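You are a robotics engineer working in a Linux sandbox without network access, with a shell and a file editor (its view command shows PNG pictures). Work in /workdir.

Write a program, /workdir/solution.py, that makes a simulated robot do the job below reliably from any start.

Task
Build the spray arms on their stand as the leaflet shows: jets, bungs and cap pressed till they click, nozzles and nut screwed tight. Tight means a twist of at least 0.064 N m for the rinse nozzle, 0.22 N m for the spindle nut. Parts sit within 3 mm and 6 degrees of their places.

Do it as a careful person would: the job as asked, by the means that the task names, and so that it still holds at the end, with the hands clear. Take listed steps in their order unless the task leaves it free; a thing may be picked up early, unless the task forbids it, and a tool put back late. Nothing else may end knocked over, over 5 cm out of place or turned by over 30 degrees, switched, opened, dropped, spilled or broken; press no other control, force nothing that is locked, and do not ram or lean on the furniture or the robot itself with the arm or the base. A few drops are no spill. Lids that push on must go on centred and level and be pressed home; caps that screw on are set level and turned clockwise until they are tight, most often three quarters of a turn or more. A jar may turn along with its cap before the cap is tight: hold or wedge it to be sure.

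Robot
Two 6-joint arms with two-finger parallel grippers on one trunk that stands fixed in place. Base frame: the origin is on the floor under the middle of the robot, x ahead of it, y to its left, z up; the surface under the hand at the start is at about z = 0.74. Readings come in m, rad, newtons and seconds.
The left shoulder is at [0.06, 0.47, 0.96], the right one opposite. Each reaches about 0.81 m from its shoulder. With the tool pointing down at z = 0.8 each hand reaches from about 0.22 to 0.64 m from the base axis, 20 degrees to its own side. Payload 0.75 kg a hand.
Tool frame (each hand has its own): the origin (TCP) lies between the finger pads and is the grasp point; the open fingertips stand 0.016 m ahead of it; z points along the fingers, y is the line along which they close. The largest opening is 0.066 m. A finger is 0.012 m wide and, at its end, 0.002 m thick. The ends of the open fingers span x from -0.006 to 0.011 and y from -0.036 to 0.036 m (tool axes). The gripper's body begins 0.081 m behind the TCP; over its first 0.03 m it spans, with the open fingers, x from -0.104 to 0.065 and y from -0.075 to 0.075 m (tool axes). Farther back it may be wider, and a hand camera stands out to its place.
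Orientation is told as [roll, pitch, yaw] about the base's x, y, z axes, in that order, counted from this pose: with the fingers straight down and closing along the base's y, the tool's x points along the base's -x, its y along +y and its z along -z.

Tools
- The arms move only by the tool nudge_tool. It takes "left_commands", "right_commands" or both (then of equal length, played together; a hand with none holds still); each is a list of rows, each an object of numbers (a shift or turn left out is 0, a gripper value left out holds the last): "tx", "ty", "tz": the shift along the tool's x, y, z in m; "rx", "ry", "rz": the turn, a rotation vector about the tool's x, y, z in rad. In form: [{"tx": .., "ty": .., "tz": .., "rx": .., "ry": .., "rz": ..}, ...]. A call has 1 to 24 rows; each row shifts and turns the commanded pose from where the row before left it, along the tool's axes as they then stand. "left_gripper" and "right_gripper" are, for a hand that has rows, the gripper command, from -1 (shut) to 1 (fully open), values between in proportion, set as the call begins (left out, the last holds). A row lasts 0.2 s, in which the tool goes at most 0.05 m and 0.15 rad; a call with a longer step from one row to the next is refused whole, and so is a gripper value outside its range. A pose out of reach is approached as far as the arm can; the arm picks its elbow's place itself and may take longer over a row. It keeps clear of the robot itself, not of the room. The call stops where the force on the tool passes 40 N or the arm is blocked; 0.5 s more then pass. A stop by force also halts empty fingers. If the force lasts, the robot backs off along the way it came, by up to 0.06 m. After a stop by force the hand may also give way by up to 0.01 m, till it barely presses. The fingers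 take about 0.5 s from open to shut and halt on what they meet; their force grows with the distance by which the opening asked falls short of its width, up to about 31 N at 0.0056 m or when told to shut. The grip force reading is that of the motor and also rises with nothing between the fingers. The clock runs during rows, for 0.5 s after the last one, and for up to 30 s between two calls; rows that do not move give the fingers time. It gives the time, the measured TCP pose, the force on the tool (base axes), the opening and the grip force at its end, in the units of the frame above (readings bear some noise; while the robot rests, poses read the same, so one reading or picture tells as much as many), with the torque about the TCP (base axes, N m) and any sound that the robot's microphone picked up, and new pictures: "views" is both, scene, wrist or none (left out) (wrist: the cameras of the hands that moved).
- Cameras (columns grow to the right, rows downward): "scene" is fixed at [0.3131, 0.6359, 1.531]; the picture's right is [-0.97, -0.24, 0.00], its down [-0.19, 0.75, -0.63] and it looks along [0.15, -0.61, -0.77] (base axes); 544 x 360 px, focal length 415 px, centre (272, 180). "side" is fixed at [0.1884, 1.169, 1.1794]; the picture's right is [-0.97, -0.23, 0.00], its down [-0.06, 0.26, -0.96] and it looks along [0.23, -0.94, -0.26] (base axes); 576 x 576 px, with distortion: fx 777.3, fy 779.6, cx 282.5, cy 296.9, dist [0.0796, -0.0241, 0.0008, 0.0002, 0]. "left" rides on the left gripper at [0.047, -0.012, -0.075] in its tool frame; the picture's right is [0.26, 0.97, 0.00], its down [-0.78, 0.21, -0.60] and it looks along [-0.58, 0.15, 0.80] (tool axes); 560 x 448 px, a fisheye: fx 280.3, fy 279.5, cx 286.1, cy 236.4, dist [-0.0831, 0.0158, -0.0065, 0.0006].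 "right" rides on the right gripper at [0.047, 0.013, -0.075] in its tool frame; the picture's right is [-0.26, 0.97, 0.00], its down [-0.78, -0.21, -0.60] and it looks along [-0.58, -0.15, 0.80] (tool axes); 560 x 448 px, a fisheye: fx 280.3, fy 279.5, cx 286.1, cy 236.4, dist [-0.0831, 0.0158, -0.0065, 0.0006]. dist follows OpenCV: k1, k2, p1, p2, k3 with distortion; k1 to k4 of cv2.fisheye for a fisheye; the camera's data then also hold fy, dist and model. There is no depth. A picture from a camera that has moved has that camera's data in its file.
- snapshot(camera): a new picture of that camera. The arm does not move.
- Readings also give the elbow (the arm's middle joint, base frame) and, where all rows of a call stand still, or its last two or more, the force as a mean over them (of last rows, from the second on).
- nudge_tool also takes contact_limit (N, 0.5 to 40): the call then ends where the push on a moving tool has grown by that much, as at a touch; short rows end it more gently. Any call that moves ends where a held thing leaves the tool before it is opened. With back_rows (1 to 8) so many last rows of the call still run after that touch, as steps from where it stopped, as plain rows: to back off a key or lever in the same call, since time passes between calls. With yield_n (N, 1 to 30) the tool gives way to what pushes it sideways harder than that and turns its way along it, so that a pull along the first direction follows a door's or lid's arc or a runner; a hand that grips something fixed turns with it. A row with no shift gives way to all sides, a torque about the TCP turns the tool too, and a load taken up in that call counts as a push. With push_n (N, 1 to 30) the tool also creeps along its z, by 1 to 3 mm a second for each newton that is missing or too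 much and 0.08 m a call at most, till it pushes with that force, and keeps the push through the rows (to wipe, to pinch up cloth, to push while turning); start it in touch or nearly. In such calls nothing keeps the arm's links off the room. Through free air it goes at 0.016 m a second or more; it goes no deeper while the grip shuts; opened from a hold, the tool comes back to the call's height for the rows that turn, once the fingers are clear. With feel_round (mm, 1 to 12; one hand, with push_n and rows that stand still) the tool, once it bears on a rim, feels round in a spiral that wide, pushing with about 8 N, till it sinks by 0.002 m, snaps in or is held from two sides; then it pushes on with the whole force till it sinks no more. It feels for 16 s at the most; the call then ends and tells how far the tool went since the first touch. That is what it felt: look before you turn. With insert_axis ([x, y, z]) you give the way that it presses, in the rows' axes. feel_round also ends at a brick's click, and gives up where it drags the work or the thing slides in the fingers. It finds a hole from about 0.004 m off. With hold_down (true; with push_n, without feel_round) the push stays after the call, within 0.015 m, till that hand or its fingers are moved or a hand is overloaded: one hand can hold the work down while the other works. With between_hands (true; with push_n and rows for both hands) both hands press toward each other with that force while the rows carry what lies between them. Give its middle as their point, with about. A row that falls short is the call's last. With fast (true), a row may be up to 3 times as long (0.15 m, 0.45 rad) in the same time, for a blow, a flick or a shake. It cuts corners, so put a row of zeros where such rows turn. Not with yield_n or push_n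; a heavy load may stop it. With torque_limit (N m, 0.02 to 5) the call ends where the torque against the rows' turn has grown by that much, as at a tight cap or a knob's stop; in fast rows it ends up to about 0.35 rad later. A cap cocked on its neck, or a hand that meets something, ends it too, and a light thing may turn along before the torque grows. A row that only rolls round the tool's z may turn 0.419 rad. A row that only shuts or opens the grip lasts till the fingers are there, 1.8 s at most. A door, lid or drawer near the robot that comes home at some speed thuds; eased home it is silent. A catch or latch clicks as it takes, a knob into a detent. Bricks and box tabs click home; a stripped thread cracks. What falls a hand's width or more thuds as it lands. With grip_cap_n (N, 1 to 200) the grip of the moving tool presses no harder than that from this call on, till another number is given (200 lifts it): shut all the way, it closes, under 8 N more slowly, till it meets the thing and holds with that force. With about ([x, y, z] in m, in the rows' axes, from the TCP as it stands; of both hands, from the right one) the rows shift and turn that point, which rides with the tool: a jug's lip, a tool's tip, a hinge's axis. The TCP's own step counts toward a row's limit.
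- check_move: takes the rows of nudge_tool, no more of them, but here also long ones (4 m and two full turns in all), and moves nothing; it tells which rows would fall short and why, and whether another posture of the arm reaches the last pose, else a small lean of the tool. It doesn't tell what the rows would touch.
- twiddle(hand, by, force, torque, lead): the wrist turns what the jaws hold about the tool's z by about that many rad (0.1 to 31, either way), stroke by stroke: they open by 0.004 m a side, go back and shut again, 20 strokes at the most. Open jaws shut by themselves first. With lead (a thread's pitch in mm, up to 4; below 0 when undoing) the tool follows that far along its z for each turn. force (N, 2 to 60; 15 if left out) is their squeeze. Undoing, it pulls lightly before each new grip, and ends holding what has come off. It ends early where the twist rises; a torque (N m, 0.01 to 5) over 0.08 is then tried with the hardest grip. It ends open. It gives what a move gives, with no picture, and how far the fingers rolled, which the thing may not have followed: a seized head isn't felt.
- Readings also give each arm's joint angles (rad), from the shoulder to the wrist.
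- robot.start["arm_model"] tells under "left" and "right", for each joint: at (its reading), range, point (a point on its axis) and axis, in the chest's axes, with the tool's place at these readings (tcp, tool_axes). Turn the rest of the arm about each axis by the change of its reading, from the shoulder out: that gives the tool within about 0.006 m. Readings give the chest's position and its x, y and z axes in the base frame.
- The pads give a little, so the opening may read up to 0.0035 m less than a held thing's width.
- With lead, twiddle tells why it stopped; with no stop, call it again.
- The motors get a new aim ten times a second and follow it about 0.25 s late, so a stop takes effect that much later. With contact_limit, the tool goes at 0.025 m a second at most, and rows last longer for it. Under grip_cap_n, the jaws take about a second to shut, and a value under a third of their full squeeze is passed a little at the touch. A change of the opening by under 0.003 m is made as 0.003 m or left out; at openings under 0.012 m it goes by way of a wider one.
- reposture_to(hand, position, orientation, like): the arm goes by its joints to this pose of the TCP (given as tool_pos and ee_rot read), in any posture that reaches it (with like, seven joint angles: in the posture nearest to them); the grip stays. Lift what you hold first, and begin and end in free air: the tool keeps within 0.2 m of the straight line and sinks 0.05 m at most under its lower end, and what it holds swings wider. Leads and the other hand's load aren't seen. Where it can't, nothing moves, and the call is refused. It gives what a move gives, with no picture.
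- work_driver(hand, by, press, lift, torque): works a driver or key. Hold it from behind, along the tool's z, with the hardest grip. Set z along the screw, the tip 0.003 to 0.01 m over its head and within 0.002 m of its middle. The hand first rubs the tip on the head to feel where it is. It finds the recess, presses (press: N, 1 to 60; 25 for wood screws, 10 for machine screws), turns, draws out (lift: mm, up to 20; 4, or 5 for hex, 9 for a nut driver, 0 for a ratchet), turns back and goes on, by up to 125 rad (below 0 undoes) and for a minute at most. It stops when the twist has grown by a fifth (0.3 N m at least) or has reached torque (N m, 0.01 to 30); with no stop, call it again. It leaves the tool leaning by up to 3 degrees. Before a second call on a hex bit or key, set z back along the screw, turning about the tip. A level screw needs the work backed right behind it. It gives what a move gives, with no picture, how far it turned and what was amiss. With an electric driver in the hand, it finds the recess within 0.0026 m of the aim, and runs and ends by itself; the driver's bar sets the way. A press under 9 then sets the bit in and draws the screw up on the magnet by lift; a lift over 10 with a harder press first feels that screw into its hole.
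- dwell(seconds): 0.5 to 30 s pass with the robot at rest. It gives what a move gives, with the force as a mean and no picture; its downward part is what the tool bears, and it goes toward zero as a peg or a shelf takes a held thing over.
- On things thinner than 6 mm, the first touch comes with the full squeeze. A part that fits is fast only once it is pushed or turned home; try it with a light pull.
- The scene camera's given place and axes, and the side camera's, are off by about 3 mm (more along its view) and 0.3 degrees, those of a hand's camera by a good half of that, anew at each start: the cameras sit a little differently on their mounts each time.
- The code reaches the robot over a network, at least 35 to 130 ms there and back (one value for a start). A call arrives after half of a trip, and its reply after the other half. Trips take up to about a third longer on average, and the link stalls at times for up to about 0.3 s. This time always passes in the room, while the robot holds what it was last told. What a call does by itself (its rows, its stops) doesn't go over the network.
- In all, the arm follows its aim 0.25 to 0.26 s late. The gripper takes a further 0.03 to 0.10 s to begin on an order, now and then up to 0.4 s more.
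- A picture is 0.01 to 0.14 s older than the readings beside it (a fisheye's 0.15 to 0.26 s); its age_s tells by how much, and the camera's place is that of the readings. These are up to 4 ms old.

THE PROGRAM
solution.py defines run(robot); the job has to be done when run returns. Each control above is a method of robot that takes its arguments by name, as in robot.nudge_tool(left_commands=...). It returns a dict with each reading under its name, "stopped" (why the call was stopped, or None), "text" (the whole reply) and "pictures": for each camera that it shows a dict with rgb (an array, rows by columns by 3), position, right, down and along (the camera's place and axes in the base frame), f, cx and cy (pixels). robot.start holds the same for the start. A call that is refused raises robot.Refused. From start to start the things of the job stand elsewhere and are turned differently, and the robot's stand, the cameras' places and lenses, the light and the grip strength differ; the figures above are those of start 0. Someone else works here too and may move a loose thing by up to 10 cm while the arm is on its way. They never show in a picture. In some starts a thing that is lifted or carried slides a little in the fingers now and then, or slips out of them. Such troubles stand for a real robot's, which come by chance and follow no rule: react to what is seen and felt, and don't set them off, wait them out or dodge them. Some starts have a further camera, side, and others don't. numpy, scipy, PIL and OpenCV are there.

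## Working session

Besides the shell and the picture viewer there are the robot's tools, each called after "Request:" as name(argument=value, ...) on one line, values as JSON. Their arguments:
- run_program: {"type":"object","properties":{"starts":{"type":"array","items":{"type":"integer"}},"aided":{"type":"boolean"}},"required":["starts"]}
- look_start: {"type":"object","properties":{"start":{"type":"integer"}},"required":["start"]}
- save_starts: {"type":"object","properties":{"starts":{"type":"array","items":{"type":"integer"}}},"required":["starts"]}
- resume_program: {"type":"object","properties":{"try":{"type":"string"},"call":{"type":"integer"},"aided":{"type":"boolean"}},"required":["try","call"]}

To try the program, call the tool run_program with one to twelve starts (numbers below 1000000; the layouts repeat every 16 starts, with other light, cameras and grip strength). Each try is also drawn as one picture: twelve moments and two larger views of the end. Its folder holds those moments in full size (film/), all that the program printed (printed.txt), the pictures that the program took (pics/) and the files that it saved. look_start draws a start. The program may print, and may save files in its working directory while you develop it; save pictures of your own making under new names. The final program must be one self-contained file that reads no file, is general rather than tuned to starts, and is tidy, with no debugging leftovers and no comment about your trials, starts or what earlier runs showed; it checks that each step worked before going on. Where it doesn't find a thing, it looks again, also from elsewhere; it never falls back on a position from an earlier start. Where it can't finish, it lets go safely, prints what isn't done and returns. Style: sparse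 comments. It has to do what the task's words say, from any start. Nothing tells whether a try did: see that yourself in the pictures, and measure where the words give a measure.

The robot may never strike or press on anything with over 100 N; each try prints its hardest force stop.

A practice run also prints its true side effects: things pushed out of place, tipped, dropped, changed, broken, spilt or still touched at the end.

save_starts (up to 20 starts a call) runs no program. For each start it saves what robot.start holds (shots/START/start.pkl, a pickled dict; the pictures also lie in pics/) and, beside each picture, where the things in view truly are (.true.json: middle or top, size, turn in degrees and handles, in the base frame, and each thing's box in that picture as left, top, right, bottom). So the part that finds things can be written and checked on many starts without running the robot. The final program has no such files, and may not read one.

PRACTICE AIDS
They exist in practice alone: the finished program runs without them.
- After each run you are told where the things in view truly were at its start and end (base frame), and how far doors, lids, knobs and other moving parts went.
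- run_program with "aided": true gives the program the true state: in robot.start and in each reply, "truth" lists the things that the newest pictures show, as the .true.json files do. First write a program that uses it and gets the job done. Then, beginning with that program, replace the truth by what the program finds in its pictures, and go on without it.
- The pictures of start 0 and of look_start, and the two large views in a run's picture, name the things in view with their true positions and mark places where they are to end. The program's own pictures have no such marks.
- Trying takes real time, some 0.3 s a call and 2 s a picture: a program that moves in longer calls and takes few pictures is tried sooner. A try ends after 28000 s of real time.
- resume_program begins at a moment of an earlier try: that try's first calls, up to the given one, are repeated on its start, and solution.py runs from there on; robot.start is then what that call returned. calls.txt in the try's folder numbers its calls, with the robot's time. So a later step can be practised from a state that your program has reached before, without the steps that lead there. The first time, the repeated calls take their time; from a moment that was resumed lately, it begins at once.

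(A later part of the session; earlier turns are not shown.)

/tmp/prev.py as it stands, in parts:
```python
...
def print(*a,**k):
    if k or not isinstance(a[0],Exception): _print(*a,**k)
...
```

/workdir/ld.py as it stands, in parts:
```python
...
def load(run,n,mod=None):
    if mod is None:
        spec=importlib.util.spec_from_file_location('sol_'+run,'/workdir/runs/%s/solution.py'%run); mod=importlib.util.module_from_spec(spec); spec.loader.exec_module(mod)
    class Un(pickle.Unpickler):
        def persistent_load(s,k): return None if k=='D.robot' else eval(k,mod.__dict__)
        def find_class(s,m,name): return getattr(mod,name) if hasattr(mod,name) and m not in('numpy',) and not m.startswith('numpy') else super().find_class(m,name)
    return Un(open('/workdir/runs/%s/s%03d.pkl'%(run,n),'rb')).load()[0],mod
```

```bash
cd /workdir && cat src/h_look.py src/c_eye.py; cat exp/dbg.py exp/e15.py
```

```text
def sheet(xs, ys, z):
    return np.stack(np.meshgrid(xs, ys, [z], indexing="ij"), -1)[:, :, 0]


def peaks(score, size, count):
    found = np.argwhere(score == ndimage.maximum_filter(score, size))
    return [tuple(p) for p in found[np.argsort(-score[tuple(found.T)])[:count]]]


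def plate_places(eyes, kind, count, cell=4 * MM):
    """Likely poses of a flat oblong that shows more of its tint than what lies round it."""
    P = sheet(np.arange(0.2, 0.9, cell), np.arange(-0.7, 0.7, cell), TABLE + kind.height + 2 * MM)
    slope, views = 0, 1e-6
    for eye in eyes:
        uv = eye.project(P)
        colour = cv2.GaussianBlur(np.log(eye.sample(eye.rgb, uv) + 8) @ np.float32(kind.colour), (0, 0), 1.0)
        seen = cv2.erode((eye.sample(eye.room, uv) > 1).astype(np.uint8), np.ones((3, 3)))[..., None]
        g = np.stack(np.gradient(colour), -1) * seen
        slope, views = slope + g / (norm(g, axis=2, keepdims=True) + 0.015), views + seen
    slope = cv2.GaussianBlur((slope / views).astype(np.float32), (0, 0), 1.2)
    half = kind.length / 2, kind.width / 2
    best, turned = np.zeros(P.shape[:2]), np.zeros(P.shape[:2])
    for yaw in np.arange(0, np.pi / (2 if half[0] == half[1] else 1), 3 * DEG):
        score = np.zeros(P.shape[:2], np.float32)
        for k in range(4):
            out, side = along(yaw + k * np.pi / 2)[:2], along(yaw + (k + 1) * np.pi / 2)[:2]
            inward = slope @ np.float32(-out / 40)
            for s in np.linspace(-0.85, 0.85, 10):
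                offset = out * half[k % 2] + s * side * half[1 - k % 2]
                score += np.roll(inward, np.round(-offset / cell).astype(int), (0, 1))
        turned[score > best] = yaw
        best = np.maximum(best, score)
    return [flat(*P[p][:2], TABLE, turned[p]) for p in peaks(best, 15, count)]


def best_views(eyes, point, count):
    """The pictures that show the point, the nearest and steepest first."""
    def worth(eye):
        d = eye.T[:3, 3] - point
        room = eye.sample(eye.room, eye.project(point))[0] * norm(d) / eye.f[0]
        return min(room / (25 * MM), 1) * d[2] / (d @ d) * (apply(inv(eye.T), point)[2] > 0)
    return [eye for eye in sorted(eyes, key=worth)[::-1][:count] if worth(eye) > 0]


def fit_in(eyes, kind, T, spread, tries=2500):
    """Fits a thing's pose to several pictures, each of which may be off a little."""
    def pose(x):
        return moved(T @ kind.middle, x) @ inv(kind.middle)

    def sight(eye, k):
        camera = inv(eye.T)
        return Sight(eye, kind.shape, lambda x: camera @ pose(x[:6] + np.r_[x[k:k + 2], 0, 0, 0, 0]))

    play = [0.7 * MM if len(eyes) > 1 else 1e-6] * 2 * len(eyes)
    fit = Fit([sight(eye, 6 + 2 * k) for k, eye in enumerate(eyes)], np.r_[spread, play]).search(tries=tries).refine()
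    fit.T = pose(fit.x[:6])
    return fit


def ramp(v, low, high):
    return np.clip((v - low) * (1 / (high - low)), 0, 1)


def colour_gain(seen):
    """The gain for each colour that gives the stand's plate its usual look; seen pairs pictures with the stand in them."""
    P = np.stack(grid(*[np.linspace(-0.1, 0.1, 15)] * 2, [6 * MM]), 1)
    spots = [(eye, eye.project(apply(stand.T, P))) for eye, stand in seen]
    found = np.vstack([eye.sample(eye.rgb, uv)[eye.clear(uv)] for eye, uv in spots])
    return (np.array([130, 140, 146]) / (np.median(found, 0) + 8)).astype(np.float32)


def likeness(colours, rgb, gain):
    """How much each pixel looks like each of the named colours, from 0 to 1."""
    r, g, b = (np.log((rgb[..., k] + 8) * gain[k]) for k in range(3))
    red, yellow, glare = r - g, g - b, ramp(rgb[..., 1], 228, 250)
    grey = ramp(r - b, 0.28, 0.16) * ramp(r - b, -0.1, -0.03) * ramp(np.abs(red), 0.2, 0.1)
    bright = np.maximum(glare, ramp(g, 5.15, 5.3) * ramp(r - b, -0.35, -0.25)) * ramp(yellow, 0.15, 0.08)
    rules = {
        "blue": lambda: ramp(b - r, 0.25, 0.6) * ramp(yellow, -0.1, -0.25),
        "red": lambda: ramp(red, 0.4, 0.7),
        "brass": lambda: ramp(yellow, 0.3, 0.55) * ramp(red, -0.15, -0.05) * ramp(red, 0.6, 0.45),
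        "black": lambda: (ramp(r - b, 0.42, 0.28) * ramp(r - b, -0.1, -0.03) * ramp(np.abs(red), 0.22, 0.14)
                          * ramp(g + r - b, 5.35, 5.15) * (1 - glare)),
        "grey": lambda: np.maximum(grey, bright),
        "white": lambda: np.maximum(grey * ramp(g, 4.85, 5.1), bright),
        "wood": lambda: np.maximum(ramp(yellow, 0.09, 0.16) * ramp(g, 4.1, 4.4), 0.8 * ramp(rgb[..., 1], 246, 252))}
    return [rules[colour]() for colour in colours]


def weights(eye, P):
    """Where a sheet of points lies in the picture, and how well it is seen there."""
    uv, d = eye.project(P[::4, ::4]), eye.T[:3, 3] - P[::4, ::4]
    coarse = np.float32(np.dstack([uv, (0.2 * d[..., 2] / (d * d).sum(-1)) ** 2]))
    fine = cv2.warpAffine(coarse, np.eye(2, 3) * 4, P.shape[1::-1], borderMode=cv2.BORDER_REPLICATE)
    return fine[..., :2], fine[..., 2] * (eye.sample(eye.room, fine[..., :2]) > 3)


def chart(eyes, P, colours):
    """The likeness of a sheet of points to each colour, as a mean over the pictures, and how well they are seen."""
    total, weight = np.zeros((len(colours),) + P.shape[:2], np.float32), 1e-4
    for eye in eyes:
        uv, w = weights(eye, P)
        seen, weight = w > 0.003, weight + w * (w > 0.003)
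        for layer, like in zip(total, likeness(colours, eye.sample(eye.rgb, uv)[seen], eye.arm.gain)):
            layer[seen] += w[seen] * like
    return total / weight, weight


def disc(radius, size):
    steps = np.arange(-size, size + 1)
    return np.clip(radius + 0.5 - np.hypot(*np.meshgrid(steps, steps)), 0, 1).astype(np.float32)


def blob_scores(like, radius):
    """How much each cell of a chart looks like the middle of a spot of this radius."""
    inner, outer = (disc(r, int(radius) + 7) for r in (0.9 * radius, radius + 6))
    outer -= disc(radius + 2, int(radius) + 7)
    return cv2.filter2D(like, -1, inner / inner.sum() - 0.8 * outer / outer.sum())


def circle_scores(eyes, P, kind):
    """How much the sheet looks like the rim and the bore of the kind's top."""
    cell, field, weight = P[1, 0, 0] - P[0, 0, 0], 0, 0.05
    for eye in eyes:
        uv, w = weights(eye, P)
        gx, gy = np.gradient(eye.sample(eye.tone[..., 1], uv))
        field, weight = field + w * (gx + 1j * gy) ** 2 / (gx * gx + gy * gy + 60), weight + w
    steps = np.arange(-int(kind.width / cell), int(kind.width / cell) + 1) * cell
    z = steps[:, None] + 1j * steps + 1e-9
    rims = sum(np.exp(-((np.abs(z) - d / 2) / cell) ** 2) / d for d in (kind.width, kind.bore))
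    kernel, field = rims / rims.sum() * (z / np.abs(z)) ** 2, field / weight
    return cv2.filter2D(field.real, -1, kernel.real) + cv2.filter2D(field.imag, -1, kernel.imag)


def postures(kind):
    """The ways in which a round part can rest: its attitude and the height of its middle."""
    ways = [(np.eye(3), kind.height / 2)]
    if not kind.bore:
        ways.append((spin(0, np.pi), kind.height / 2))
    if kind.height > 0.7 * kind.width:
        ways += [(spin(2, a) @ spin(1, np.pi / 2), kind.width / 2) for a in np.arange(0, 6.2, np.pi / 6)]
    return ways


def silhouette(eye, kind, T, P):
    origin = apply(inv(T), eye.T[:3, 3])
    behind = 2 * apply(inv(T), P.reshape(-1, 3)) - origin
    return np.float32(kind.shape.hides(origin, np.float32(behind)).reshape(P.shape[:2]))


def identify(eyes, kind, point, floor, known=None):
    """The best fit of a loose round part near the point, over all its postures; known is its axis as last seen."""
    reach, cell = 8, 1.25 * MM
    steps = np.arange(-22 - reach, 23 + reach) * cell
    P = sheet(point[0] + steps, point[1] + steps, floor + 10 * MM)
    cues = []
    for eye in eyes:
        uv = eye.project(P)
        cues.append((likeness([kind.colour], eye.sample(eye.rgb, uv), eye.arm.gain)[0] - 0.35) * (eye.sample(eye.room, uv) > 1))

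    def guess(R, height):
        T = frame((point[0], point[1], floor + height), R) @ inv(kind.middle)
        score = sum(cv2.matchTemplate(cue, silhouette(eye, kind, T, P[reach:-reach, reach:-reach]), cv2.TM_CCORR)
                    for eye, cue in zip(eyes, cues))
        shift = np.array(np.unravel_index(score.argmax(), score.shape)) - reach
        return score.max(), moved(T, np.r_[shift * cell * (not kind.bore or R[2, 2] < 0.5), 0, 0, 0, 0])

    def fitted(T):
        lean = (0.1, 0.1, 0.2) if abs(T[2, 2]) < 0.5 else (0.06, 0.06, 0.001)
        fit = fit_in(eyes, kind, T, (3 * MM if kind.bore else 2 * MM,) * 2 + (1.3 * MM,) + lean, 600)
        fit.cover = sum((cue * silhouette(eye, kind, fit.T, P)).sum() for eye, cue in zip(eyes, cues)) / full
        fit.score = fit.share + 0.4 * np.clip(fit.cover, -0.5, 1.5) - 0.12 * (T[2, 2] < 0.5 and not kind.stem)
        fit.score += 0.06 * (known is not None and known @ fit.T[:3, 2] > 0.8)
        return fit

    guesses = sorted((guess(*posture) for posture in postures(kind)), key=lambda g: -g[0])
    standing, lying = ([T for _, T in guesses if (abs(T[2, 2]) > 0.5) == up] for up in (True, False))
    full = 1 + 0.65 * sum((silhouette(eye, kind, standing[0], P) * (cue != 0)).sum() for eye, cue in zip(eyes, cues))
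    fits = [fitted(T) for T in standing + lying[:2]]
    if kind.stem:
        T, head = max(fits[2:], key=lambda fit: fit.score).T, frame(EZ * (kind.height + kind.stem) / 2)
        fits.append(fitted(T @ head @ frame(R=spin(0, np.pi)) @ inv(head)))
    return max(fits, key=lambda fit: fit.score)
FINGER = [np.array(piece) * MM for piece in (
    [(8.4, 0, 15.7), (-1.6, 0, 15.7), (8.4, 2.2, 15.7), (-1.6, 2.2, 15.7), (-26.5, 7, -54), (-26.5, 24, -54),
     (18.5, 5.4, -36), (17.5, 22.5, -31), (19, 6, -62), (19, 24, -62)],
    [(x, y, z) for y in (5.5, 24.5) for x, z in ((18, -35), (23, -39.5), (25.5, -45), (25, -52), (20, -58), (20, -85),
                                                   (-25, -85), (-25, -60))])]


class Eye:
    """A picture and its camera, whose pose is T. room tells each pixel's distance from what the camera can't see."""

    def __init__(self, picture, T):
        self.rgb, self.T = picture["rgb"], T
        self.k = picture["dist"] if picture.get("model") == "fisheye" else None
        self.f = np.array([picture["f"], picture.get("fy", picture["f"])])
        self.c = np.array([picture["cx"], picture["cy"]])
        self.size = np.array(self.rgb.shape[1::-1])
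        tone = cv2.GaussianBlur(255 * ((self.rgb.astype(np.float32) + 6) / 261) ** 0.7, (0, 0), 0.6)
        self.tone = np.round(tone).astype(np.uint8)
        self.distances = None
        self.mask([])

    def mask(self, solids):
        """Shuts out the picture's rim and convex solids, given by their corners in the camera's frame."""
        seen = np.full(self.rgb.shape[:2], self.k is None, np.uint8)
        cv2.circle(seen, np.round(self.c).astype(int).tolist(), int(0.985 * self.f[0]), 1, -1)
        seen[:2], seen[-2:], seen[:, :2], seen[:, -2:] = 0, 0, 0, 0
        t = np.linspace(0, 1, 12, endpoint=False)[None, :, None]
        for C in solids:
            C = C / np.maximum(C[:, 2:], 2 * MM) * (1, 1, 0) + EZ
            hull = unit(C[cv2.convexHull(C[:, :2].astype(np.float32), returnPoints=False)[:, 0]])
            outline = (hull[:, None] * (1 - t) + np.roll(hull, -1, 0)[:, None] * t).reshape(-1, 3)
            cv2.fillPoly(seen, [np.round(self.pixels(outline)).astype(np.int32)], 0)
        self.room = np.minimum(cv2.distanceTransform(seen, cv2.DIST_L2, 3), 255).astype(np.uint8)

    def pixels(self, C):
        if self.k is None:
            return C[..., :2] / np.maximum(C[..., 2:], MM) * self.f + self.c
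        r = np.hypot(C[..., 0], C[..., 1]) + 1e-12
        t = np.arctan2(r, C[..., 2])
        return C[..., :2] * (t * self.stretch(np.minimum(t, 1.5)) / r)[..., None] * self.f + self.c

    def stretch(self, t):
        t2, k = t * t, self.k
        return 1 + t2 * (k[0] + t2 * (k[1] + t2 * (k[2] + t2 * k[3])))

    def project(self, P):
        return self.pixels(apply(inv(self.T), np.atleast_2d(P)))

    def rays(self, uv):
        d = (np.atleast_2d(uv) - self.c) / self.f
        r = np.hypot(d[:, 0], d[:, 1]) + 1e-12
        t = np.arctan(r)
        for _ in range(0 if self.k is None else 8):
            t = r / self.stretch(np.minimum(t, 1.5))
        return np.c_[d * (np.sin(t) / r)[:, None], np.cos(t)]

    def on_level(self, uv, z):
        d = self.rays(uv) @ self.T[:3, :3].T
        return self.T[:3, 3] + d * ((z - self.T[2, 3]) / np.minimum(d[:, 2], -1e-3))[:, None]

    @staticmethod
    def sample(image, uv):
        uv = np.asarray(uv, np.float32)
        found = cv2.remap(image, uv.reshape(len(uv), -1, 2), None, cv2.INTER_LINEAR)
        return found.reshape(uv.shape[:-1] + image.shape[2:]).astype(np.float32)

    def clear(self, uv, margin=3.0):
        return self.sample(self.room, uv) > margin if len(uv) else np.zeros(0, bool)

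    def edge_distances(self):
        """For eight edge directions, each pixel's distance in tenths from the nearest such edge."""
        if self.distances is None:
            smooth = cv2.GaussianBlur(self.tone.astype(np.float32), (0, 0), 0.8)
            gx, gy = cv2.Sobel(smooth, cv2.CV_32F, 1, 0), cv2.Sobel(smooth, cv2.CV_32F, 0, 1)
            best = (gx * gx + gy * gy).argmax(2)[..., None]
            gx, gy = (np.take_along_axis(g, best, 2)[..., 0] for g in (gx, gy))
            edge = cv2.Canny(gx.astype(np.int16), gy.astype(np.int16), 22, 48, L2gradient=True) > 0
            edge &= self.room > 2
            angle = np.arctan2(gy, gx)
            self.distances = np.zeros((8,) + edge.shape, np.uint8)
            for k in range(8):
                free = np.ones(edge.shape, np.uint8)
                free[edge] = np.abs(wrap(angle[edge] - k * np.pi / 8, np.pi)) > 0.3
                self.distances[k] = np.minimum(10 * cv2.distanceTransform(free, cv2.DIST_L2, 3), 255)
        return self.distances

    def crossings(self, uv, normal, reach):
        """Offsets along the normals at which the colour changes most, and how strongly."""
        s = np.arange(-reach - 1, reach + 1.01, 0.5)
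        line = uv[:, None] + normal[:, None] * s[None, :, None]
        side = (normal[:, ::-1] * (-1, 1))[:, None]
        profile = sum(self.sample(self.tone, line + k * side) for k in (-1, 0, 1)) / 3
        g = norm(profile[:, 2:] - profile[:, :-2], axis=2)
        a, b, c = g[:, :-2], g[:, 1:-1], g[:, 2:]
        peak = np.where((b >= a) & (b > c) & (self.sample(self.room, line[:, 2:-2]) > 1.5), b, 0)
        top = np.argsort(-peak, 1)[:, :3]
        offset = s[2:-2] + 0.25 * (a - c) / np.minimum(a - 2 * b + c, -1e-6)
        return np.take_along_axis(offset, top, 1), np.take_along_axis(peak, top, 1)


class Sight:
    """The visible edges of a shape in a picture; pose(x) is the shape's pose in the camera's frame."""

    def __init__(self, eye, shape, pose, covers=lambda x: ()):
        self.eye, self.shape, self.pose, self.covers = eye, shape, pose, covers

    def select(self, x):
        T = self.pose(x)
        origin = inv(T)[:3, 3]
        P, D, W = self.shape.edges(origin)
        C = apply(T, P)
        uv = self.eye.pixels(C)
        keep = self.eye.clear(uv) & (C[:, 2] > 5 * MM)
        keep[keep] = ~self.shape.hides(origin, P[keep])
        for shape, U in self.covers(x):
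            U = inv(U)
            keep[keep] = ~shape.hides(U[:3, 3], apply(U, C[keep]), 0.6 * MM)
        t = self.eye.pixels(apply(T, P + 1e-4 * D)) - uv
        keep &= norm(t, axis=1) * norm(C, axis=1) > 0.15 * 1e-4 * self.eye.f[0]
        self.P, self.weight, self.normal = P[keep], W[keep], unit(t[keep])[:, ::-1] * (1, -1)
        return len(self.P)

    def pixels(self, x):
        return self.eye.pixels(apply(self.pose(x), self.P))

    def slopes(self, x, steps):
        uv = self.pixels(x)
        return uv, np.stack([(self.pixels(x + d) - uv) / norm(d) for d in np.diag(steps)], 2)


class Fit:
    """Lays the edges of shapes on pictures. The unknowns x start at zero and have the given spread."""

    def __init__(self, sights, spread):
        self.sights = sights
        self.prior = np.diag(np.square(spread)) if np.ndim(spread) == 1 else spread
        self.steps = np.full(len(self.prior), 1e-5)
        self.x = np.zeros(len(self.prior))
        self.cov, self.share, self.count, self.rms = self.prior, 0.0, 0, np.inf

    def search(self, rounds=2, tries=2500):
        """Rough search over the whole spread."""
        rng = np.random.default_rng(0)
        information = np.linalg.inv(self.prior)
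        root = np.linalg.cholesky(self.prior)
        for k in range(rounds):
            terms = []
            for s in self.sights:
                if s.select(self.x):
                    pick = rng.permutation(len(s.P))[:160]
                    uv, J = s.slopes(self.x, self.steps)
                    bins = np.round(np.arctan2(s.normal[:, 1], s.normal[:, 0]) * 8 / np.pi).astype(int) % 8
                    terms.append((s.eye, uv[pick], J[pick].astype(np.float32), bins[pick],
                                  s.weight[pick] * len(s.P) / len(pick)))
            if not terms:
                return self
            total = sum(t[4].sum() for t in terms)
            X = self.x + rng.standard_normal((tries, len(self.x))) @ root.T * (1.0 if k == 0 else 0.35)
            X[0] = self.x
            for cap in (9, 6, 4, 3, 2.5):
                cost = 0.0015 * np.einsum("ij,jk,ik->i", X, information, X)
                for eye, uv, J, bins, weight in terms:
                    at = uv[:, :, None] + 0.5 + J @ (X - self.x).T.astype(np.float32)
                    u = np.clip(at[:, 0], 0, eye.size[0] - 1).astype(int)
                    v = np.clip(at[:, 1], 0, eye.size[1] - 1).astype(int)
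                    d = np.minimum(eye.edge_distances()[bins[:, None], v, u] / (10 * cap), 1)
                    cost = cost + weight @ np.where(eye.room[v, u] > 2, d, 0.75) / total
                best = X[np.argsort(cost)[:25]]
                local = np.cov(best.T) + 0.002 * self.prior
                noise = rng.standard_normal((tries // 3, len(self.x))) @ np.linalg.cholesky(np.atleast_2d(local)).T
                X = np.vstack([best, best[rng.integers(0, 25, len(noise))] + 0.4 * noise])
            self.x = best[0]
        return self

    def refine(self, reaches=(5, 3, 2)):
        information = np.linalg.inv(self.prior)
        for reach in reaches:
            seen = [s for s in self.sights if s.select(self.x)]
            if not seen:
                self.share, self.count = 0.0, 0
                return self
            found = []
            for s in seen:
                uv, J = s.slopes(self.x, self.steps)
                found.append((np.einsum("ij,ijk->ik", s.normal, J), s.weight, *s.eye.crossings(uv, s.normal, reach)))
            J, weight, offset, strength = (np.concatenate(part) for part in zip(*found))
            rows, step = np.arange(len(J)), np.zeros(len(self.x))
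            for scale in np.geomspace(0.7 * reach, max(0.22 * reach, 0.5), 5):
                miss = offset - (J @ step)[:, None]
                pick = (np.minimum(strength, 60) / (1 + (miss / scale) ** 2)).argmax(1)
                r, g = miss[rows, pick], strength[rows, pick]
                w = weight * np.clip((g - 3) / 12, 0, 1) / (1 + (r / scale) ** 2) ** 2 / max(scale, 0.8) ** 2
                H = J.T @ (J * w[:, None]) + information
                step = step + np.linalg.solve(H, J.T @ (w * r) - information @ (self.x + step))
            self.x = self.x + step
            hit = (np.abs(r) < 1.0) & (g > 5)
            self.cov, self.count = np.linalg.inv(H), int(hit.sum())
            self.share = float(weight @ hit / weight.sum())
            self.rms = float(np.sqrt(np.mean(r[hit] ** 2))) if hit.any() else np.inf
            self.hits = np.split(hit, np.cumsum([len(s.P) for s in seen])[:-1])
            for s, h in zip(seen, self.hits):
                s.hit = h
        return self


import pickle,time,sys,os,traceback,functools
np.set_printoptions(precision=1,suppress=True,linewidth=250)
class D: calls=0; depth=0; job=None; t=0; quiet=0; n=0; truth=[]; log=None; pic=0
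def say(*a): _print('  '*D.depth+' '.join(map(str,a)),file=D.log,flush=True)
def names():
    g=globals(); out={id(v):k for k,v in g.items() if isinstance(v,Kind) or (isinstance(v,type) and v.__module__==Kind.__module__)}
    out.update({id(t):'TRAYS[%d]'%i for i,t in enumerate(TRAYS)}); return out
class Pk(pickle.Pickler):
    def persistent_id(s,o):
        if o is D.robot: return 'D.robot'
        if isinstance(o,dict) and 'rgb' in o: return 'None'
        return s.names.get(id(o))
class Un(pickle.Unpickler):
    def persistent_load(s,k): return eval(k)
def dump(o,f):
    with open(f,'wb') as h: p=Pk(h); p.names=names(); p.dump(o)
def tiltof(T): return round(np.arcsin(np.clip(-T[2,0],-1,1))/DEG)
def nice(v):
    if isinstance(v,Arm): return v.side[0].upper()
    if isinstance(v,Goal): return 'goal %s x%d z%d'%(v.kind.name,v.local[0,3]*1e3,v.local[2,3]*1e3)
    if isinstance(v,Thing): return '%s(%.0f,%.0f,%.0f t%.0f h%.0f tr%d)'%(v.kind.name,*v.middle*1e3,np.arccos(np.clip(v.T[2,2],-1,1))/DEG,heading(v.T[:3,2 if v.lying else 0])/DEG,v.trust)
    if isinstance(v,Station): return nice(v.thing)
    if isinstance(v,Kind): return v.name
    if isinstance(v,np.ndarray) and v.shape==(4,4): return '[%.0f,%.0f,%.0f y%.0f t%d]'%(*v[:3,3]*1e3,heading(v[:3,1])/DEG-90,tiltof(v))
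    if isinstance(v,(list,tuple)): return '['+','.join(map(nice,v[:8]))+']' if len(v)<9 else '[%d]'%len(v)
    if isinstance(v,(Eye,Fit,World)): return ''
    if isinstance(v,np.ndarray): return str(v*1e3)
    if isinstance(v,float): return '%.3g'%v
    return str(v)
def traced(owner,name,after=None,quiet=False):
    f=getattr(owner,name) if owner else globals()[name]
    @functools.wraps(f)
    def g(*a,**k):
        say('%s %s  @%d %.0fs'%(name,' '.join(nice(v) for v in a[bool(owner):]),D.calls,D.t)); D.depth+=1; D.quiet+=quiet
        try:
            r=f(*a,**k)
            if after: after(r,*a)
            return r
        except Exception as e:
            if not hasattr(e,'told'): e.told=1; say('!!',type(e).__name__,str(e)[:300])
            raise
        finally: D.depth-=1; D.quiet-=quiet
    if owner: setattr(owner,name,g)
    else: globals()[name]=g
def overlay(fit,name):
    eye=fit.sights[0].eye; pts=[]
    for g in fit.sights:
        if g.eye is eye and hasattr(g,'hit') and len(g.hit)==len(g.P) and len(g.P): pts+=list(zip(g.pixels(fit.x),g.hit))
    if not pts: return
    U=np.array([p[0] for p in pts]); lo=np.maximum(U.min(0)-25,0).astype(int); hi=np.minimum(U.max(0)+25,eye.size).astype(int); s=min(400/max(hi-lo),4)
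    im=cv2.resize(eye.tone[lo[1]:hi[1],lo[0]:hi[0],::-1],None,fx=s,fy=s,interpolation=cv2.INTER_CUBIC)
    for uv,hit in pts: cv2.circle(im,tuple(np.round((uv-lo+.5)*s*4-2).astype(int).tolist()),4,(0,230,0) if hit else (0,0,255),-1,cv2.LINE_AA,2)
    cv2.imwrite(name,im)
_refine=Fit.refine
def refine(s,*a):
    _refine(s,*a)
    if not D.quiet:
        f=sys._getframe(1); who=f.f_code.co_name
        if who in('fit_in','fitted'): who=f.f_back.f_code.co_name
        D.pic+=1; say('fit#%d %s %.2f %d'%(D.pic,who,s.share,s.count),s.x[:(9 if who=='fit_stand' else 6)]*1e3,(s.x[9:]*1e3 if who=='fit_stand' and len(s.x)>9 else ''))
        if s.share<.68 or who=='behold': overlay(s,'f%03d_%s.jpg'%(D.pic,who))
    return s
Fit.refine=refine
def spy(robot):
    class Spy:
        Refused=robot.Refused; start=robot.start
        def __getattr__(s,name):
            def call(**k):
                D.calls+=1; r=getattr(robot,name)(**k); D.t=r.get('time',D.t)
                if r.get('truth'): D.truth=r['truth']
                if r.get('heard') or r.get('stopped'): say('heard',r.get('heard'),'stopped',str(r.get('stopped'))[:160],'@%d'%D.calls)
                extra=[l for l in r['text'].split('\n') if 'short' in l or 'reach' in l]
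                if extra: say('text',extra[0][:200])
                return r
            return call
    return Spy()
def truth_near(kind,p,r=.02):
    return [(np.round(np.array(t['centre'])*1e3,1).tolist(),t['tilt'],t['yaw']) for t in D.truth if kind.name.split()[0] in t['name'] and norm(np.array(t['centre'][:2])-p[:2])<r]
def hand(a): r=a.reply; return 'w%.1f g%.0f F%s'%(a.opening*1e3,r[a.side+'_grip_force'],np.round(r[a.side+'_contact_force']))
_twist=Arm.twist
def twist(a):
    t=_twist(a); say('twist %.3f'%t,hand(a),(apply(a.pose,PAD)-D.point)*1e3); return t
Arm.twist=twist
_settle=Arm.settle
def settle(a,goal,point,*k,**kw):
    D.point=apply(goal,point); D.track=[]; D.tp=point; first=(D.point-apply(a.pose,point))*1e3; _settle(a,goal,point,*k,**kw); say('settle',*(D.track or [first,'ok'])); D.track=None
Arm.settle=settle
_follow=Arm.follow
def follow(a,*k,**kw):
    _follow(a,*k,**kw)
    if D.track is not None: D.track.append((D.point-apply(a.pose,D.tp))*1e3)
Arm.follow=follow; D.track=None; D.seat=None
_sink=Arm.sink
def sink(a,point,depth):
    _sink(a,point,depth)
    if D.seat is not None: say('sunk',apply(inv(D.seat)@a.pose,point)*1e3)
Arm.sink=sink
_insert=Job.insert
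def insert(j,a,g,seat,f):
    D.seat=seat
    try: return _insert(j,a,g,seat,f)
    finally: D.seat=None
Job.insert=insert
_lead_to=Arm.lead_to
def lead_to(a,*k):
    p=apply(a.pose,PAD); _lead_to(a,*k); say('lead',(apply(a.pose,PAD)-p)*1e3,hand(a))
Arm.lead_to=lead_to
_grip=Arm.grip
def grip(a,o,*k,**kw): _grip(a,o,*k,**kw); say('grip %.1f'%(o*1e3),hand(a))
Arm.grip=grip
def parts(r,j,*a): say('stand',nice(j.world.stand),'trays',nice(j.world.trays)); say(' '.join(nice(t) for t in j.world.loose))
traced(Hands,'survey',parts,True); traced(Hands,'search',parts,True)
traced(Hands,'inspect',lambda r,j,p:say('->',nice(j.world.loose[-1:]),'lost' if p in j.world.phantoms else ''),True)
traced(Hands,'seek_stand',lambda r,j,*a:say('->',nice(j.world.stand)),True)
traced(Hands,'pick',lambda r,j,a,s,g:say('->',r,nice(a.pose),'cost %.1f'%s.cost[j.arms.index(a),g]))
traced(Hands,'set_down'); traced(Hands,'recover')
traced(Job,'haul',lambda r,j:say('->',nice(j.world.stand),'strain %.1f'%strain(j.world,j.arms,j.world.stand.T))); traced(Job,'pull'); traced(Job,'place'); traced(Job,'press_again'); traced(Job,'screw'); traced(Arm,'feel_down')
traced(Job,'insert',lambda r,j,a,g,seat,f:say('->',r,apply(inv(seat)@a.pose,j.held.T[:3,3])*1e3,nice(a.pose),hand(a)))
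traced(Job,'examine',lambda r,j,a,g:say('=> filled',g.filled,'done',g.done,'proud %.1f'%(g.proud*1e3),truth_near(g.kind,j.world.seated(g).middle)))
traced(None,'best_stroke',lambda r,*a:say('->',nice(r)))
traced(None,'best_haul',lambda r,*a:say('->',nice(r)))
_attempt=Job.attempt
def attempt(j,action,*a):
    D.n+=1; dump((j,D.calls,D.pic),'s%03d.pkl'%D.n); say('--- s%03d call %d t %.0f cpu %.0f'%(D.n,D.calls,D.t,time.process_time())); return _attempt(j,action,*a)
Job.attempt=attempt
_print=print
def print(*a,**k):
    if k or not isinstance(a[0],Exception): _print(*a,**k)
RESUME=None
def run(robot):
    D.log=open('log.txt','w'); D.robot=spy(robot)
    try:
        if RESUME:
            job,D.calls,D.pic=Un(open('/workdir/runs/%s/s%03d.pkl'%RESUME,'rb')).load(); D.n=RESUME[1]-1
            job.survey=lambda:None
            if RESUME[1]>2: job.haul=lambda:None
            Job.survey,Job.haul=job.__dict__.pop('survey') and (lambda s:None),(lambda s:None) if job.__dict__.pop('haul',0) else Job.haul
        else: job=Job(D.robot)
        if RESUME and RESUME[1]>2: job.first_heading=0
        job.build(); job.attempt(job.park)
        undone=[g.kind.name for g in job.world.goals if not g.done]; say('END',undone,D.t); print('undone',undone,'t %.0f'%D.t)
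    except Exception:
        say(traceback.format_exc()); print(traceback.format_exc()[-600:])
# insertion trials
_leaflet=leaflet
def leaflet():
    s=_leaflet(); return [s[0],s[1],s[3],s[2]]
RNG=np.random.default_rng(int(time.time()*1e3)%100000+os.getpid())
TR=open('trials.txt','w')
def rtz(a,point):
    d=apply(a.pose,point)-D.true_seat[:3,3]; r=unit((D.true_seat[:3,3]-a.chain.shoulder)*(1,1,0))
    return np.round(np.array([d@r,d@np.cross(EZ,r),d[2]])*1e3,2).tolist()
D.rec=None
_s2=Arm.sink
def sink2(a,p,d):
    if D.rec is not None: D.rec.append(rtz(a,p))
    _s2(a,p,d)
    if D.rec is not None: D.rec.append(rtz(a,p))
Arm.sink=sink2
_w=Arm.work_in
def work_in(a,p):
    _w(a,p)
    if D.rec is not None: D.rec.append(rtz(a,p)); say('worked',D.rec[-1])
Arm.work_in=work_in
_i2=Job.insert
def insert2(j,a,g,seat,f):
    global PECKS,CROSS
    if not g.carrier: return _i2(j,a,g,seat,f)
    r=unit((seat[:3,3]-a.chain.shoulder)*(1,1,0))
    for k in range(3):
        last=k==2 or getattr(g,'tested',0)
        off=0*r if last else r*RNG.uniform(-2.2,2.2)*MM+np.cross(EZ,r)*RNG.uniform(-1,1)*MM
        PECKS=4 if last else 1; D.true_seat=seat; D.rec=[]; s=seat.copy(); s[:3,3]+=off; before=j.held.T.copy()
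        ok=_i2(j,a,g,s,f); rec=D.rec; D.rec=None; PECKS=4
        row=dict(kind=g.kind.name,x=round(g.local[0,3]*1e3),last=bool(last),ok=bool(ok),rec=rec,cross=round(abs(a.pose[:3,1]@r),2),tilt=tiltof(a.pose),sound=a.sounds,side=a.side)
        if last:
            g.tested=1; CROSS=0.3-CROSS; _print(row,file=TR,flush=True); return ok
        up=frame(apply(seat,EZ*(g.entry+12*MM)),turn_between((a.pose@j.held.T)[:3,2],EZ)@(a.pose@j.held.T)[:3,:3])@inv(j.held.T)
        a.follow(a.line(up,0.008),rest=2,look=True,learn=False); eye=a.eye(); j.check_held(eye)
        row['pivot']=np.round(gap(j.held.T,before)*1e3,1).tolist(); _print(row,file=TR,flush=True)
        fit=j.locate(eye)
        if not fit: return False
        seat=fit.frames[g.carrier]@g.local
Job.insert=insert2
```

```bash
cd /workdir && cat sh.sh; ./sh.sh 029_start2 s014 s016 220 | head -90
```

```text
#!/bin/bash
awk -v a="--- $2" -v b="--- $3" 'index($0,a)==1{p=1} index($0,b)==1{p=0} p' /workdir/runs/$1/log.txt | cut -c1-${4:-140}
--- s014 call 299 t 678 cpu 63
pick L jet(366,324,751 t90 h90 tr2) 10  @299 678s
  fit#79 pick 0.78 64 [ -1.6   0.8  -0.6 -18.8  -0.1   0.1] 
  settle [-1.2 -1.8  0.5] [ 0.3  0.9 -0.3]
  grip 5.0 w13.8 g23 F[-2. -0.  2.]
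  fit#80 check_held 0.80 42 [-0.2  0.   0.7  2.1 13.8 -2.6] 
  -> True [364,340,789 y-270 t-40] cost 1.2
place L goal jet x72 z10  @304 692s
  fit#81 check_held 0.90 47 [ -0.   -0.   -0.1   0.6 -24.2  -0.7] 
  fit#82 fit_stand 0.81 454 [-0.2  0.  -0.   2.2 -1.9  0.7 -0.  -0.2 -3. ] [ 0.9  0.7 -1.2  0.1]
  insert L goal jet x72 z10 [346,116,781 y86 t0] False  @306 702s
    settle [-0.5 -0.9  0.5] [ 0.  -0.9  1.4] [ 0.2  0.  -0.4]
    lead [ 0.4  0.2 -7.6] w13.8 g24 F[-2.  1.  1.]
    sunk [0.4 0.1 4.7]
    worked [-0.86, -0.36, 1.18]
    -> True [0.6 0.7 1.2] [348,124,808 y-103 t49] w13.8 g24 F[-1.  1.  6.]
  fit#83 check_held 0.84 45 [ 0.1 -0.  -0.2  0.9 -2.7 -1.1] 
  fit#84 fit_stand 0.84 456 [ 0.   0.   0.1  2.3 -2.   0.6 -0.   0.  -1.3] [ 0.8  0.6 -1.2  5.3]
  insert L goal jet x72 z10 [346,116,781 y87 t0] False  @312 714s
    settle [ 1.4  0.6 -0.7] [-0.6  0.5 -0.7] [-0.8 -0.7  0.3]
    lead [ 0.  -0.2 -7.5] w13.8 g24 F[-3.  1.  1.]
    sunk [ 0.7 -0.6  4.2]
    heard snap stopped None @317
    worked [0.21, 0.49, 0.26]
    -> True [ 0.4 -0.6  0.3] [349,124,807 y-103 t49] w13.8 g23 F[-1.  0.  5.]
  fit#85 check_held 0.50 25 [-0.1 -0.  -0.  -0.3 12.7  0.4] 
  fit#86 check_held 0.55 28 [  1.1   0.   -0.4   5.8 155.1  -8. ] 
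  fit#87 fit_stand 0.54 279 [ 0.6 -0.3 -0.1  2.  -1.7 -1.   0.3  0.6  6. ] [  0.1  -0.3   1.2 -15.1]
  fit#88 fit_stand 0.54 280 [ 0.  -0.  -0.1  1.9 -1.5 -0.   0.5  1.   7.4] [  0.2  -0.4   1.2 -15.4]
  seek_stand []  @318 726s
    heard None stopped stopped in row 9 (left hand): the arm was blocked; the commanded pose is now the measured one @319
    !! Trouble the left arm fell short: stopped in row 9 (left hand): the arm was blocked; the commanded pose is now the measured one
recover   @319 729s
  grip 14.5 w14.5 g0 F[-1.  1.  0.]
--- s015 call 322 t 732 cpu 68
inspect jet(309,113,757 t27 h-102 tr0)  @322 732s
  -> [jet(409,199,751 t90 h-4 tr2)] lost
```

```bash
cd /workdir && ./sh.sh 029_start2 s009 s010 200 | head -70; ls runs/029_start2 | grep -v '^f\|^s0\|^s1' 
```

```text
--- s009 call 246 t 554 cpu 51
pick L jet(373,265,755 t0 h-0 tr1) 0  @246 554s
  fit#61 pick 0.86 61 [-0.5 -1.2  0.1 -2.9 -9.8  0. ] 
  settle [-0.4  1.   0.3] [-0.1 -0.2 -0.2]
  grip 5.0 w13.8 g24 F[-3.  2.  0.]
  fit#62 check_held 0.83 34 [ 0.3  0.1  0.2 -0.2 12.1  0. ] 
  -> True [375,261,804 y-60 t0] cost 0.1
place L goal jet x-72 z10  @251 567s
  heard thud stopped stopped in row 8 (left hand): the held thing left the tool; the commanded pose is now the measured one @252
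  !! Trouble the left arm fell short: stopped in row 8 (left hand): the held thing left the tool; the commanded pose is now the measured one
recover   @252 570s
  grip 14.8 w14.3 g0 F[ 2. -2.  1.]
calls.txt
log.txt
pics
printed.txt
solution.py
trials.txt
```

```bash
cd /workdir && grep -n "bung" runs/029_start4/log.txt | cut -c1-200 | head -50
```

```text
4:  wide arm(441,249,752 t1 h1 tr1) jet(439,198,751 t90 h-176 tr1) jet(490,194,750 t90 h48 tr1) jet(335,203,750 t90 h142 tr1) jet(367,136,755 t0 h-0 tr1) jet(467,137,755 t0 h-0 tr1) jet(417,136,755 t0
74:pick L bung(414,285,753 t0 h-0 tr1) 0  @78 213s
80:place L goal bung x-136 z10  @84 228s
83:  insert L goal bung x-136 z10 [249,-72,782 y11 t0] False  @86 235s
91:  insert L goal bung x-136 z10 [249,-74,782 y11 t0] False  @93 247s
99:  insert L goal bung x-136 z10 [248,-73,782 y10 t0] False  @99 258s
109:  examine L goal bung x-136 z10  @108 272s
114:pick L bung(523,137,754 t0 h-0 tr1) 5  @110 281s
121:place L goal bung x136 z10  @115 293s
124:  insert L goal bung x136 z10 [517,-24,780 y10 t0] False  @116 297s
132:  insert L goal bung x136 z10 [515,-23,780 y11 t0] False  @122 308s
140:  insert L goal bung x136 z10 [515,-23,780 y11 t0] False  @128 319s
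163:press_again goal bung x136 z10  @151 355s
177:press_again goal bung x136 z10  @167 382s
190:press_again goal bung x136 z10  @181 403s
201:  examine R goal bung x136 z10  @196 430s
213:pick R bung(513,-17,800 t21 h10 tr2) 65  @200 448s
217:inspect bung(513,-17,800 t21 h10 tr0)  @203 463s
222:  jet(490,194,750 t90 h47 tr1) jet(335,202,750 t90 h144 tr1) jet(367,134,755 t0 h-0 tr1) jet(439,196,750 t90 h-175 tr1) jet(467,136,755 t0 h0 tr1) jet(417,135,755 t0 h-0 tr1) bung(655,524,752 t90 
223:examine R goal bung x136 z10  @227 554s
235:inspect bung(655,524,752 t90 h100 tr0)  @232 585s
236:  -> [bung(514,-16,793 t2 h11 tr2)] lost
238:pick R bung(514,-16,793 t2 h11 tr2) 67  @235 597s
245:place R goal bung x136 z10  @243 618s
249:  insert R goal bung x136 z10 [517,-23,782 y11 t0] False  @244 620s
255:  !! Trouble the bung can't be brought to its place in this grip
263:inspect bung(400,-228,750 t0 h0 tr0)  @257 649s
264:  -> [bung(411,-216,749 t180 h0 tr2)] 
266:pick R bung(411,-216,749 t180 h0 tr2) 45  @259 657s
272:set_down R [bung(376,-420,755 t90 h90 tr0)]  @265 671s
277:inspect bung(376,-420,755 t90 h90 tr0)  @271 688s
278:  -> [bung(376,-406,754 t180 h0 tr2)] 
280:pick R bung(376,-406,754 t180 h0 tr2) 28  @273 697s
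286:set_down R [bung(424,-428,755 t90 h90 tr0)]  @278 711s
297:inspect bung(400,-228,751 t90 h90 tr0)  @288 736s
298:  -> [bung(398,-207,752 t180 h0 tr2)] 
300:pick R bung(398,-207,752 t180 h0 tr2) 45  @290 747s
306:set_down R [bung(376,-420,755 t90 h90 tr0)]  @297 763s
311:inspect bung(376,-420,755 t90 h90 tr0)  @302 777s
312:  -> [bung(376,-419,754 t90 h94 tr2)] 
314:pick R bung(376,-419,754 t90 h94 tr2) 10  @304 787s
320:place R goal bung x136 z10  @311 802s
323:  insert R goal bung x136 z10 [516,-24,781 y10 t0] False  @313 810s
343:  insert R goal bung x136 z10 [517,-27,781 y10 t0] False  @334 849s
363:  insert R goal bung x136 z10 [517,-25,781 y10 t0] True  @355 888s
376:  examine R goal bung x136 z10  @366 912s
```

```bash
cd /workdir && grep -n "^---\|^pick\|^inspect\|!!\|^search\|^recover\|^set_down\|^place\|=>" runs/029_start9/log.txt | cut -c1-170 | sed -n 1,110p
```

```text
1:--- s001 call 0 t 0 cpu 1
5:--- s002 call 25 t 88 cpu 25
30:--- s003 call 45 t 136 cpu 27
31:pick R ring(438,-286,753 t0 h0 tr1) 4  @45 136s
37:place R goal ring x0 z24  @50 149s
49:    => filled True done True proud 0.0 [([409.0, 22.0, 768.0], 0, 107.0)]
50:--- s004 call 58 t 166 cpu 28
51:pick L wide arm(453,321,753 t0 h-1 tr1) 0  @58 166s
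57:place L goal wide arm x0 z32  @65 182s
69:    => filled True done True proud 0.0 [([408.0, 22.0, 781.0], 0, -142.0)]
70:--- s005 call 76 t 206 cpu 30
71:pick L bung(533,254,756 t0 h0 tr1) 1  @76 206s
77:place L goal bung x136 z10  @80 217s
129:    => filled True done True proud 0.0 [([515.0, 106.0, 793.0], 3, 89.0)]
130:--- s006 call 121 t 294 cpu 34
131:pick L bung(539,182,754 t0 h0 tr1) 1  @121 294s
137:place L goal bung x-136 z10  @125 303s
209:    => filled True done True proud 0.0 [([302.0, -62.0, 793.0], 1, -116.0)]
210:--- s007 call 191 t 437 cpu 39
211:pick L jet(377,211,755 t0 h0 tr1) 1  @191 437s
217:place L goal jet x-72 z10  @196 452s
249:    => filled True done True proud 0.0 [([352.0, -22.0, 793.0], 0, 47.0)]
250:--- s008 call 215 t 491 cpu 47
251:pick L jet(427,209,756 t0 h0 tr1) 1  @215 491s
257:place L goal jet x-104 z10  @220 504s
289:    => filled True done True proud 0.0 [([326.0, -41.0, 793.0], 0, -12.0)]
290:--- s009 call 244 t 548 cpu 51
291:pick L jet(427,256,755 t0 h0 tr1) 0  @244 548s
297:place L goal jet x-40 z10  @249 563s
329:    => filled True done True proud 0.0 [([377.0, -3.0, 793.0], 0, -1.0)]
330:--- s010 call 272 t 604 cpu 55
331:pick L jet(478,210,756 t0 h0 tr1) 1  @272 604s
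337:place L goal jet x104 z10  @277 617s
369:    => filled True done True proud 0.0 [([490.0, 86.0, 793.0], 0, 24.0)]
370:--- s011 call 298 t 658 cpu 60
371:pick L jet(476,282,751 t90 h-136 tr1) 63  @298 658s
373:  !! Trouble the left hand rests on something
374:recover   @302 673s
376:--- s012 call 305 t 676 cpu 62
377:pick L jet(476,282,751 t90 h-136 tr1) 72  @305 676s
383:set_down L [jet(376,316,752 t90 h-150 tr0)]  @312 694s
387:--- s013 call 316 t 701 cpu 64
388:inspect jet(376,316,752 t90 h-150 tr0)  @316 701s
390:--- s014 call 318 t 708 cpu 65
391:pick L jet(378,315,751 t90 h-149 tr2) 10  @318 708s
397:place L goal jet x40 z10  @324 725s
429:    => filled True done True proud 0.0 [([440.0, 46.0, 793.0], 0, 55.0)]
430:--- s015 call 349 t 775 cpu 70
431:pick L jet(482,384,747 t90 h-76 tr1) 61  @349 775s
433:  !! Trouble the left hand rests on something
434:recover   @353 792s
436:--- s016 call 356 t 794 cpu 72
437:pick L jet(482,384,747 t90 h-76 tr1) 50  @356 794s
439:  !! Trouble the left hand rests on something
440:recover   @359 806s
442:--- s017 call 362 t 809 cpu 74
443:pick L jet(482,384,747 t90 h-76 tr1) 23  @362 809s
445:  !! Trouble the left hand rests on something
446:recover   @366 824s
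448:--- s018 call 369 t 828 cpu 76
449:pick L jet(482,384,747 t90 h-76 tr1) 12  @369 828s
451:  !! Trouble the left hand rests on something
452:recover   @372 839s
454:--- s019 call 375 t 842 cpu 78
455:pick L jet(482,384,747 t90 h-76 tr1) 61  @375 842s
459:  !! Trouble the left arm fell short: stopped in row 1 (left hand): the force on the tool passed its limit at 40 N (the readings are from after the stop); the command
460:recover   @382 862s
464:    !! Trouble the jet is not in the fingers as it should be
465:recover   @387 879s
469:    !! Trouble the jet is not in the fingers as it should be
470:recover   @392 895s
474:    !! Trouble the jet is not in the fingers as it should be
475:--- s020 call 396 t 908 cpu 86
476:recover   @396 908s
480:    !! Trouble the jet is not in the fingers as it should be
481:recover   @400 921s
485:    !! Trouble the jet is not in the fingers as it should be
486:recover   @404 934s
490:    !! Trouble the jet is not in the fingers as it should be
491:recover   @407 941s
495:    !! Trouble the jet is not in the fingers as it should be
496:--- s021 call 410 t 947 cpu 95
497:recover   @410 947s
501:    !! Trouble the jet is not in the fingers as it should be
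502:recover   @413 954s
506:    !! Trouble the jet is not in the fingers as it should be
507:recover   @418 971s
511:    !! Trouble the jet is not in the fingers as it should be
512:recover   @422 984s
516:    !! Trouble the jet is not in the fingers as it should be
517:--- s022 call 426 t 996 cpu 103
518:recover   @426 996s
522:    !! Trouble the jet is not in the fingers as it should be
523:recover   @430 1009s
527:    !! Trouble the jet is not in the fingers as it should be
528:recover   @433 1018s
532:    !! Trouble the jet is not in the fingers as it should be
533:recover   @436 1023s
537:    !! Trouble the jet is not in the fingers as it should be
538:--- s023 call 439 t 1030 cpu 113
539:recover   @439 1030s
543:    !! Trouble the jet is not in the fingers as it should be
544:recover   @444 1047s
548:    !! Trouble the jet is not in the fingers as it should be
549:recover   @448 1060s
553:    !! Trouble the jet is not in the fingers as it should be
554:recover   @452 1073s
558:    !! Trouble the jet is not in the fingers as it should be
559:--- s024 call 456 t 1086 cpu 121
560:recover   @456 1086s
```

```bash
cd /workdir && sed -n '1,5p;370,376p;430,475p' runs/029_start9/log.txt | cut -c1-420; ls shots | head -40; python3 - <<'E'
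import json
for n in (9,4):
    for t in json.load(open(f'/workdir/shots/{n}/pics/'+[f for f in __import__('os').listdir(f'/workdir/shots/{n}/pics') if 'scene.true' in f][0])) if True else []:
        print(n,t if isinstance(t,str) else {k:t[k] for k in t if k in('name','centre','tilt','yaw','turn')})
E
```

```text
--- s001 call 0 t 0 cpu 1
survey   @0 0s
  stand stand(502,-18,743 t0 h8 tr1) trays [tray(437,-292,742 t0 h-2 tr1),tray(454,269,742 t0 h-1 tr1)]
  wide arm(453,321,753 t0 h-1 tr1) jet(476,282,751 t90 h-136 tr1) jet(377,211,755 t0 h0 tr1) jet(482,384,747 t90 h-76 tr1) jet(427,209,756 t0 h0 tr1) jet(478,210,756 t0 h0 tr1) jet(427,256,755 t0 h0 tr1) bung(539,182,754 t0 h0 tr1) bung(533,254,756 t0 h0 tr1) ring(438,-286,753 t0 h0 tr1)
--- s002 call 25 t 88 cpu 25
--- s011 call 298 t 658 cpu 60
pick L jet(476,282,751 t90 h-136 tr1) 63  @298 658s
  fit#81 pick 0.94 75 [  0.7  -1.7  -0.2  12.5 -13.1 -31.7] 
  !! Trouble the left hand rests on something
recover   @302 673s
  grip 32.1 w31.6 g0 F[ 0. -0. -0.]
--- s012 call 305 t 676 cpu 62
--- s015 call 349 t 775 cpu 70
pick L jet(482,384,747 t90 h-76 tr1) 61  @349 775s
  fit#95 pick 0.83 70 [-1.6  2.  -0.3 18.1  4.3 -6.5] 
  !! Trouble the left hand rests on something
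recover   @353 792s
  grip 32.1 w32.4 g0 F[1. 1. 1.]
--- s016 call 356 t 794 cpu 72
pick L jet(482,384,747 t90 h-76 tr1) 50  @356 794s
  fit#96 pick 0.88 69 [-1.   0.9  0.2 11.   2.7  2. ] 
  !! Trouble the left hand rests on something
recover   @359 806s
  grip 32.5 w33.1 g0 F[-0.  0.  1.]
--- s017 call 362 t 809 cpu 74
pick L jet(482,384,747 t90 h-76 tr1) 23  @362 809s
  fit#97 pick 0.93 72 [ -0.1  -0.1   0.5 -18.8  -4.4 -14.1] 
  !! Trouble the left hand rests on something
recover   @366 824s
  grip 32.9 w33.1 g0 F[-0.  0.  0.]
--- s018 call 369 t 828 cpu 76
pick L jet(482,384,747 t90 h-76 tr1) 12  @369 828s
  fit#98 pick 0.92 77 [-0.6  0.5 -0.1 11.5  2.7 -8.7] 
  !! Trouble the left hand rests on something
recover   @372 839s
  grip 32.9 w33.1 g0 F[-1.  1.  1.]
--- s019 call 375 t 842 cpu 78
pick L jet(482,384,747 t90 h-76 tr1) 61  @375 842s
  fit#99 pick 0.88 75 [-1.4  1.8 -0.1 12.4  2.9 -8.3] 
  settle [ 0.6 -0.7 -3.1] [ 0.3  0.8 -4.4] [-0.1 -0.5 -3.7] [-0.5 -0.6 -3.5]
  heard None stopped stopped in row 1 (left hand): the force on the tool passed its limit at 40 N (the readings are from after the stop); the commanded pose is now the measured one @382
  !! Trouble the left arm fell short: stopped in row 1 (left hand): the force on the tool passed its limit at 40 N (the readings are from after the stop); the commanded pose is now the measured one
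recover   @382 862s
  set_down L [78]  @384 864s
    fit#100 check_held 0.00 0 [ 0.1  0.   0.  -0.   0.3  0. ] 
    fit#101 check_held 0.24 13 [ -9.2   0.   -6.1   0.7 268.2   0.7] 
    !! Trouble the jet is not in the fingers as it should be
recover   @387 879s
  set_down L [78]  @389 881s
    fit#102 check_held 0.11 5 [-1.8 -0.4 -0.5  1.2 27.7  0.6] 
    fit#103 check_held 0.11 5 [ -0.8  -0.   -0.   -1.4 254.5  -1.9] 
    !! Trouble the jet is not in the fingers as it should be
recover   @392 895s
  set_down L [78]  @394 897s
    fit#104 check_held 0.11 5 [-3.2 -0.2 -1.8  0.2 -6.2 -0.3] 
    fit#105 check_held 0.41 28 [ -15.6   -0.6   -0.6    2.6 -386.2  -13.2] 
    !! Trouble the jet is not in the fingers as it should be
--- s020 call 396 t 908 cpu 86
0
1
10
11
12
13
14
15
2
3
4
5
6
7
8
9
9 time_s
9 things
4 time_s
4 things
```

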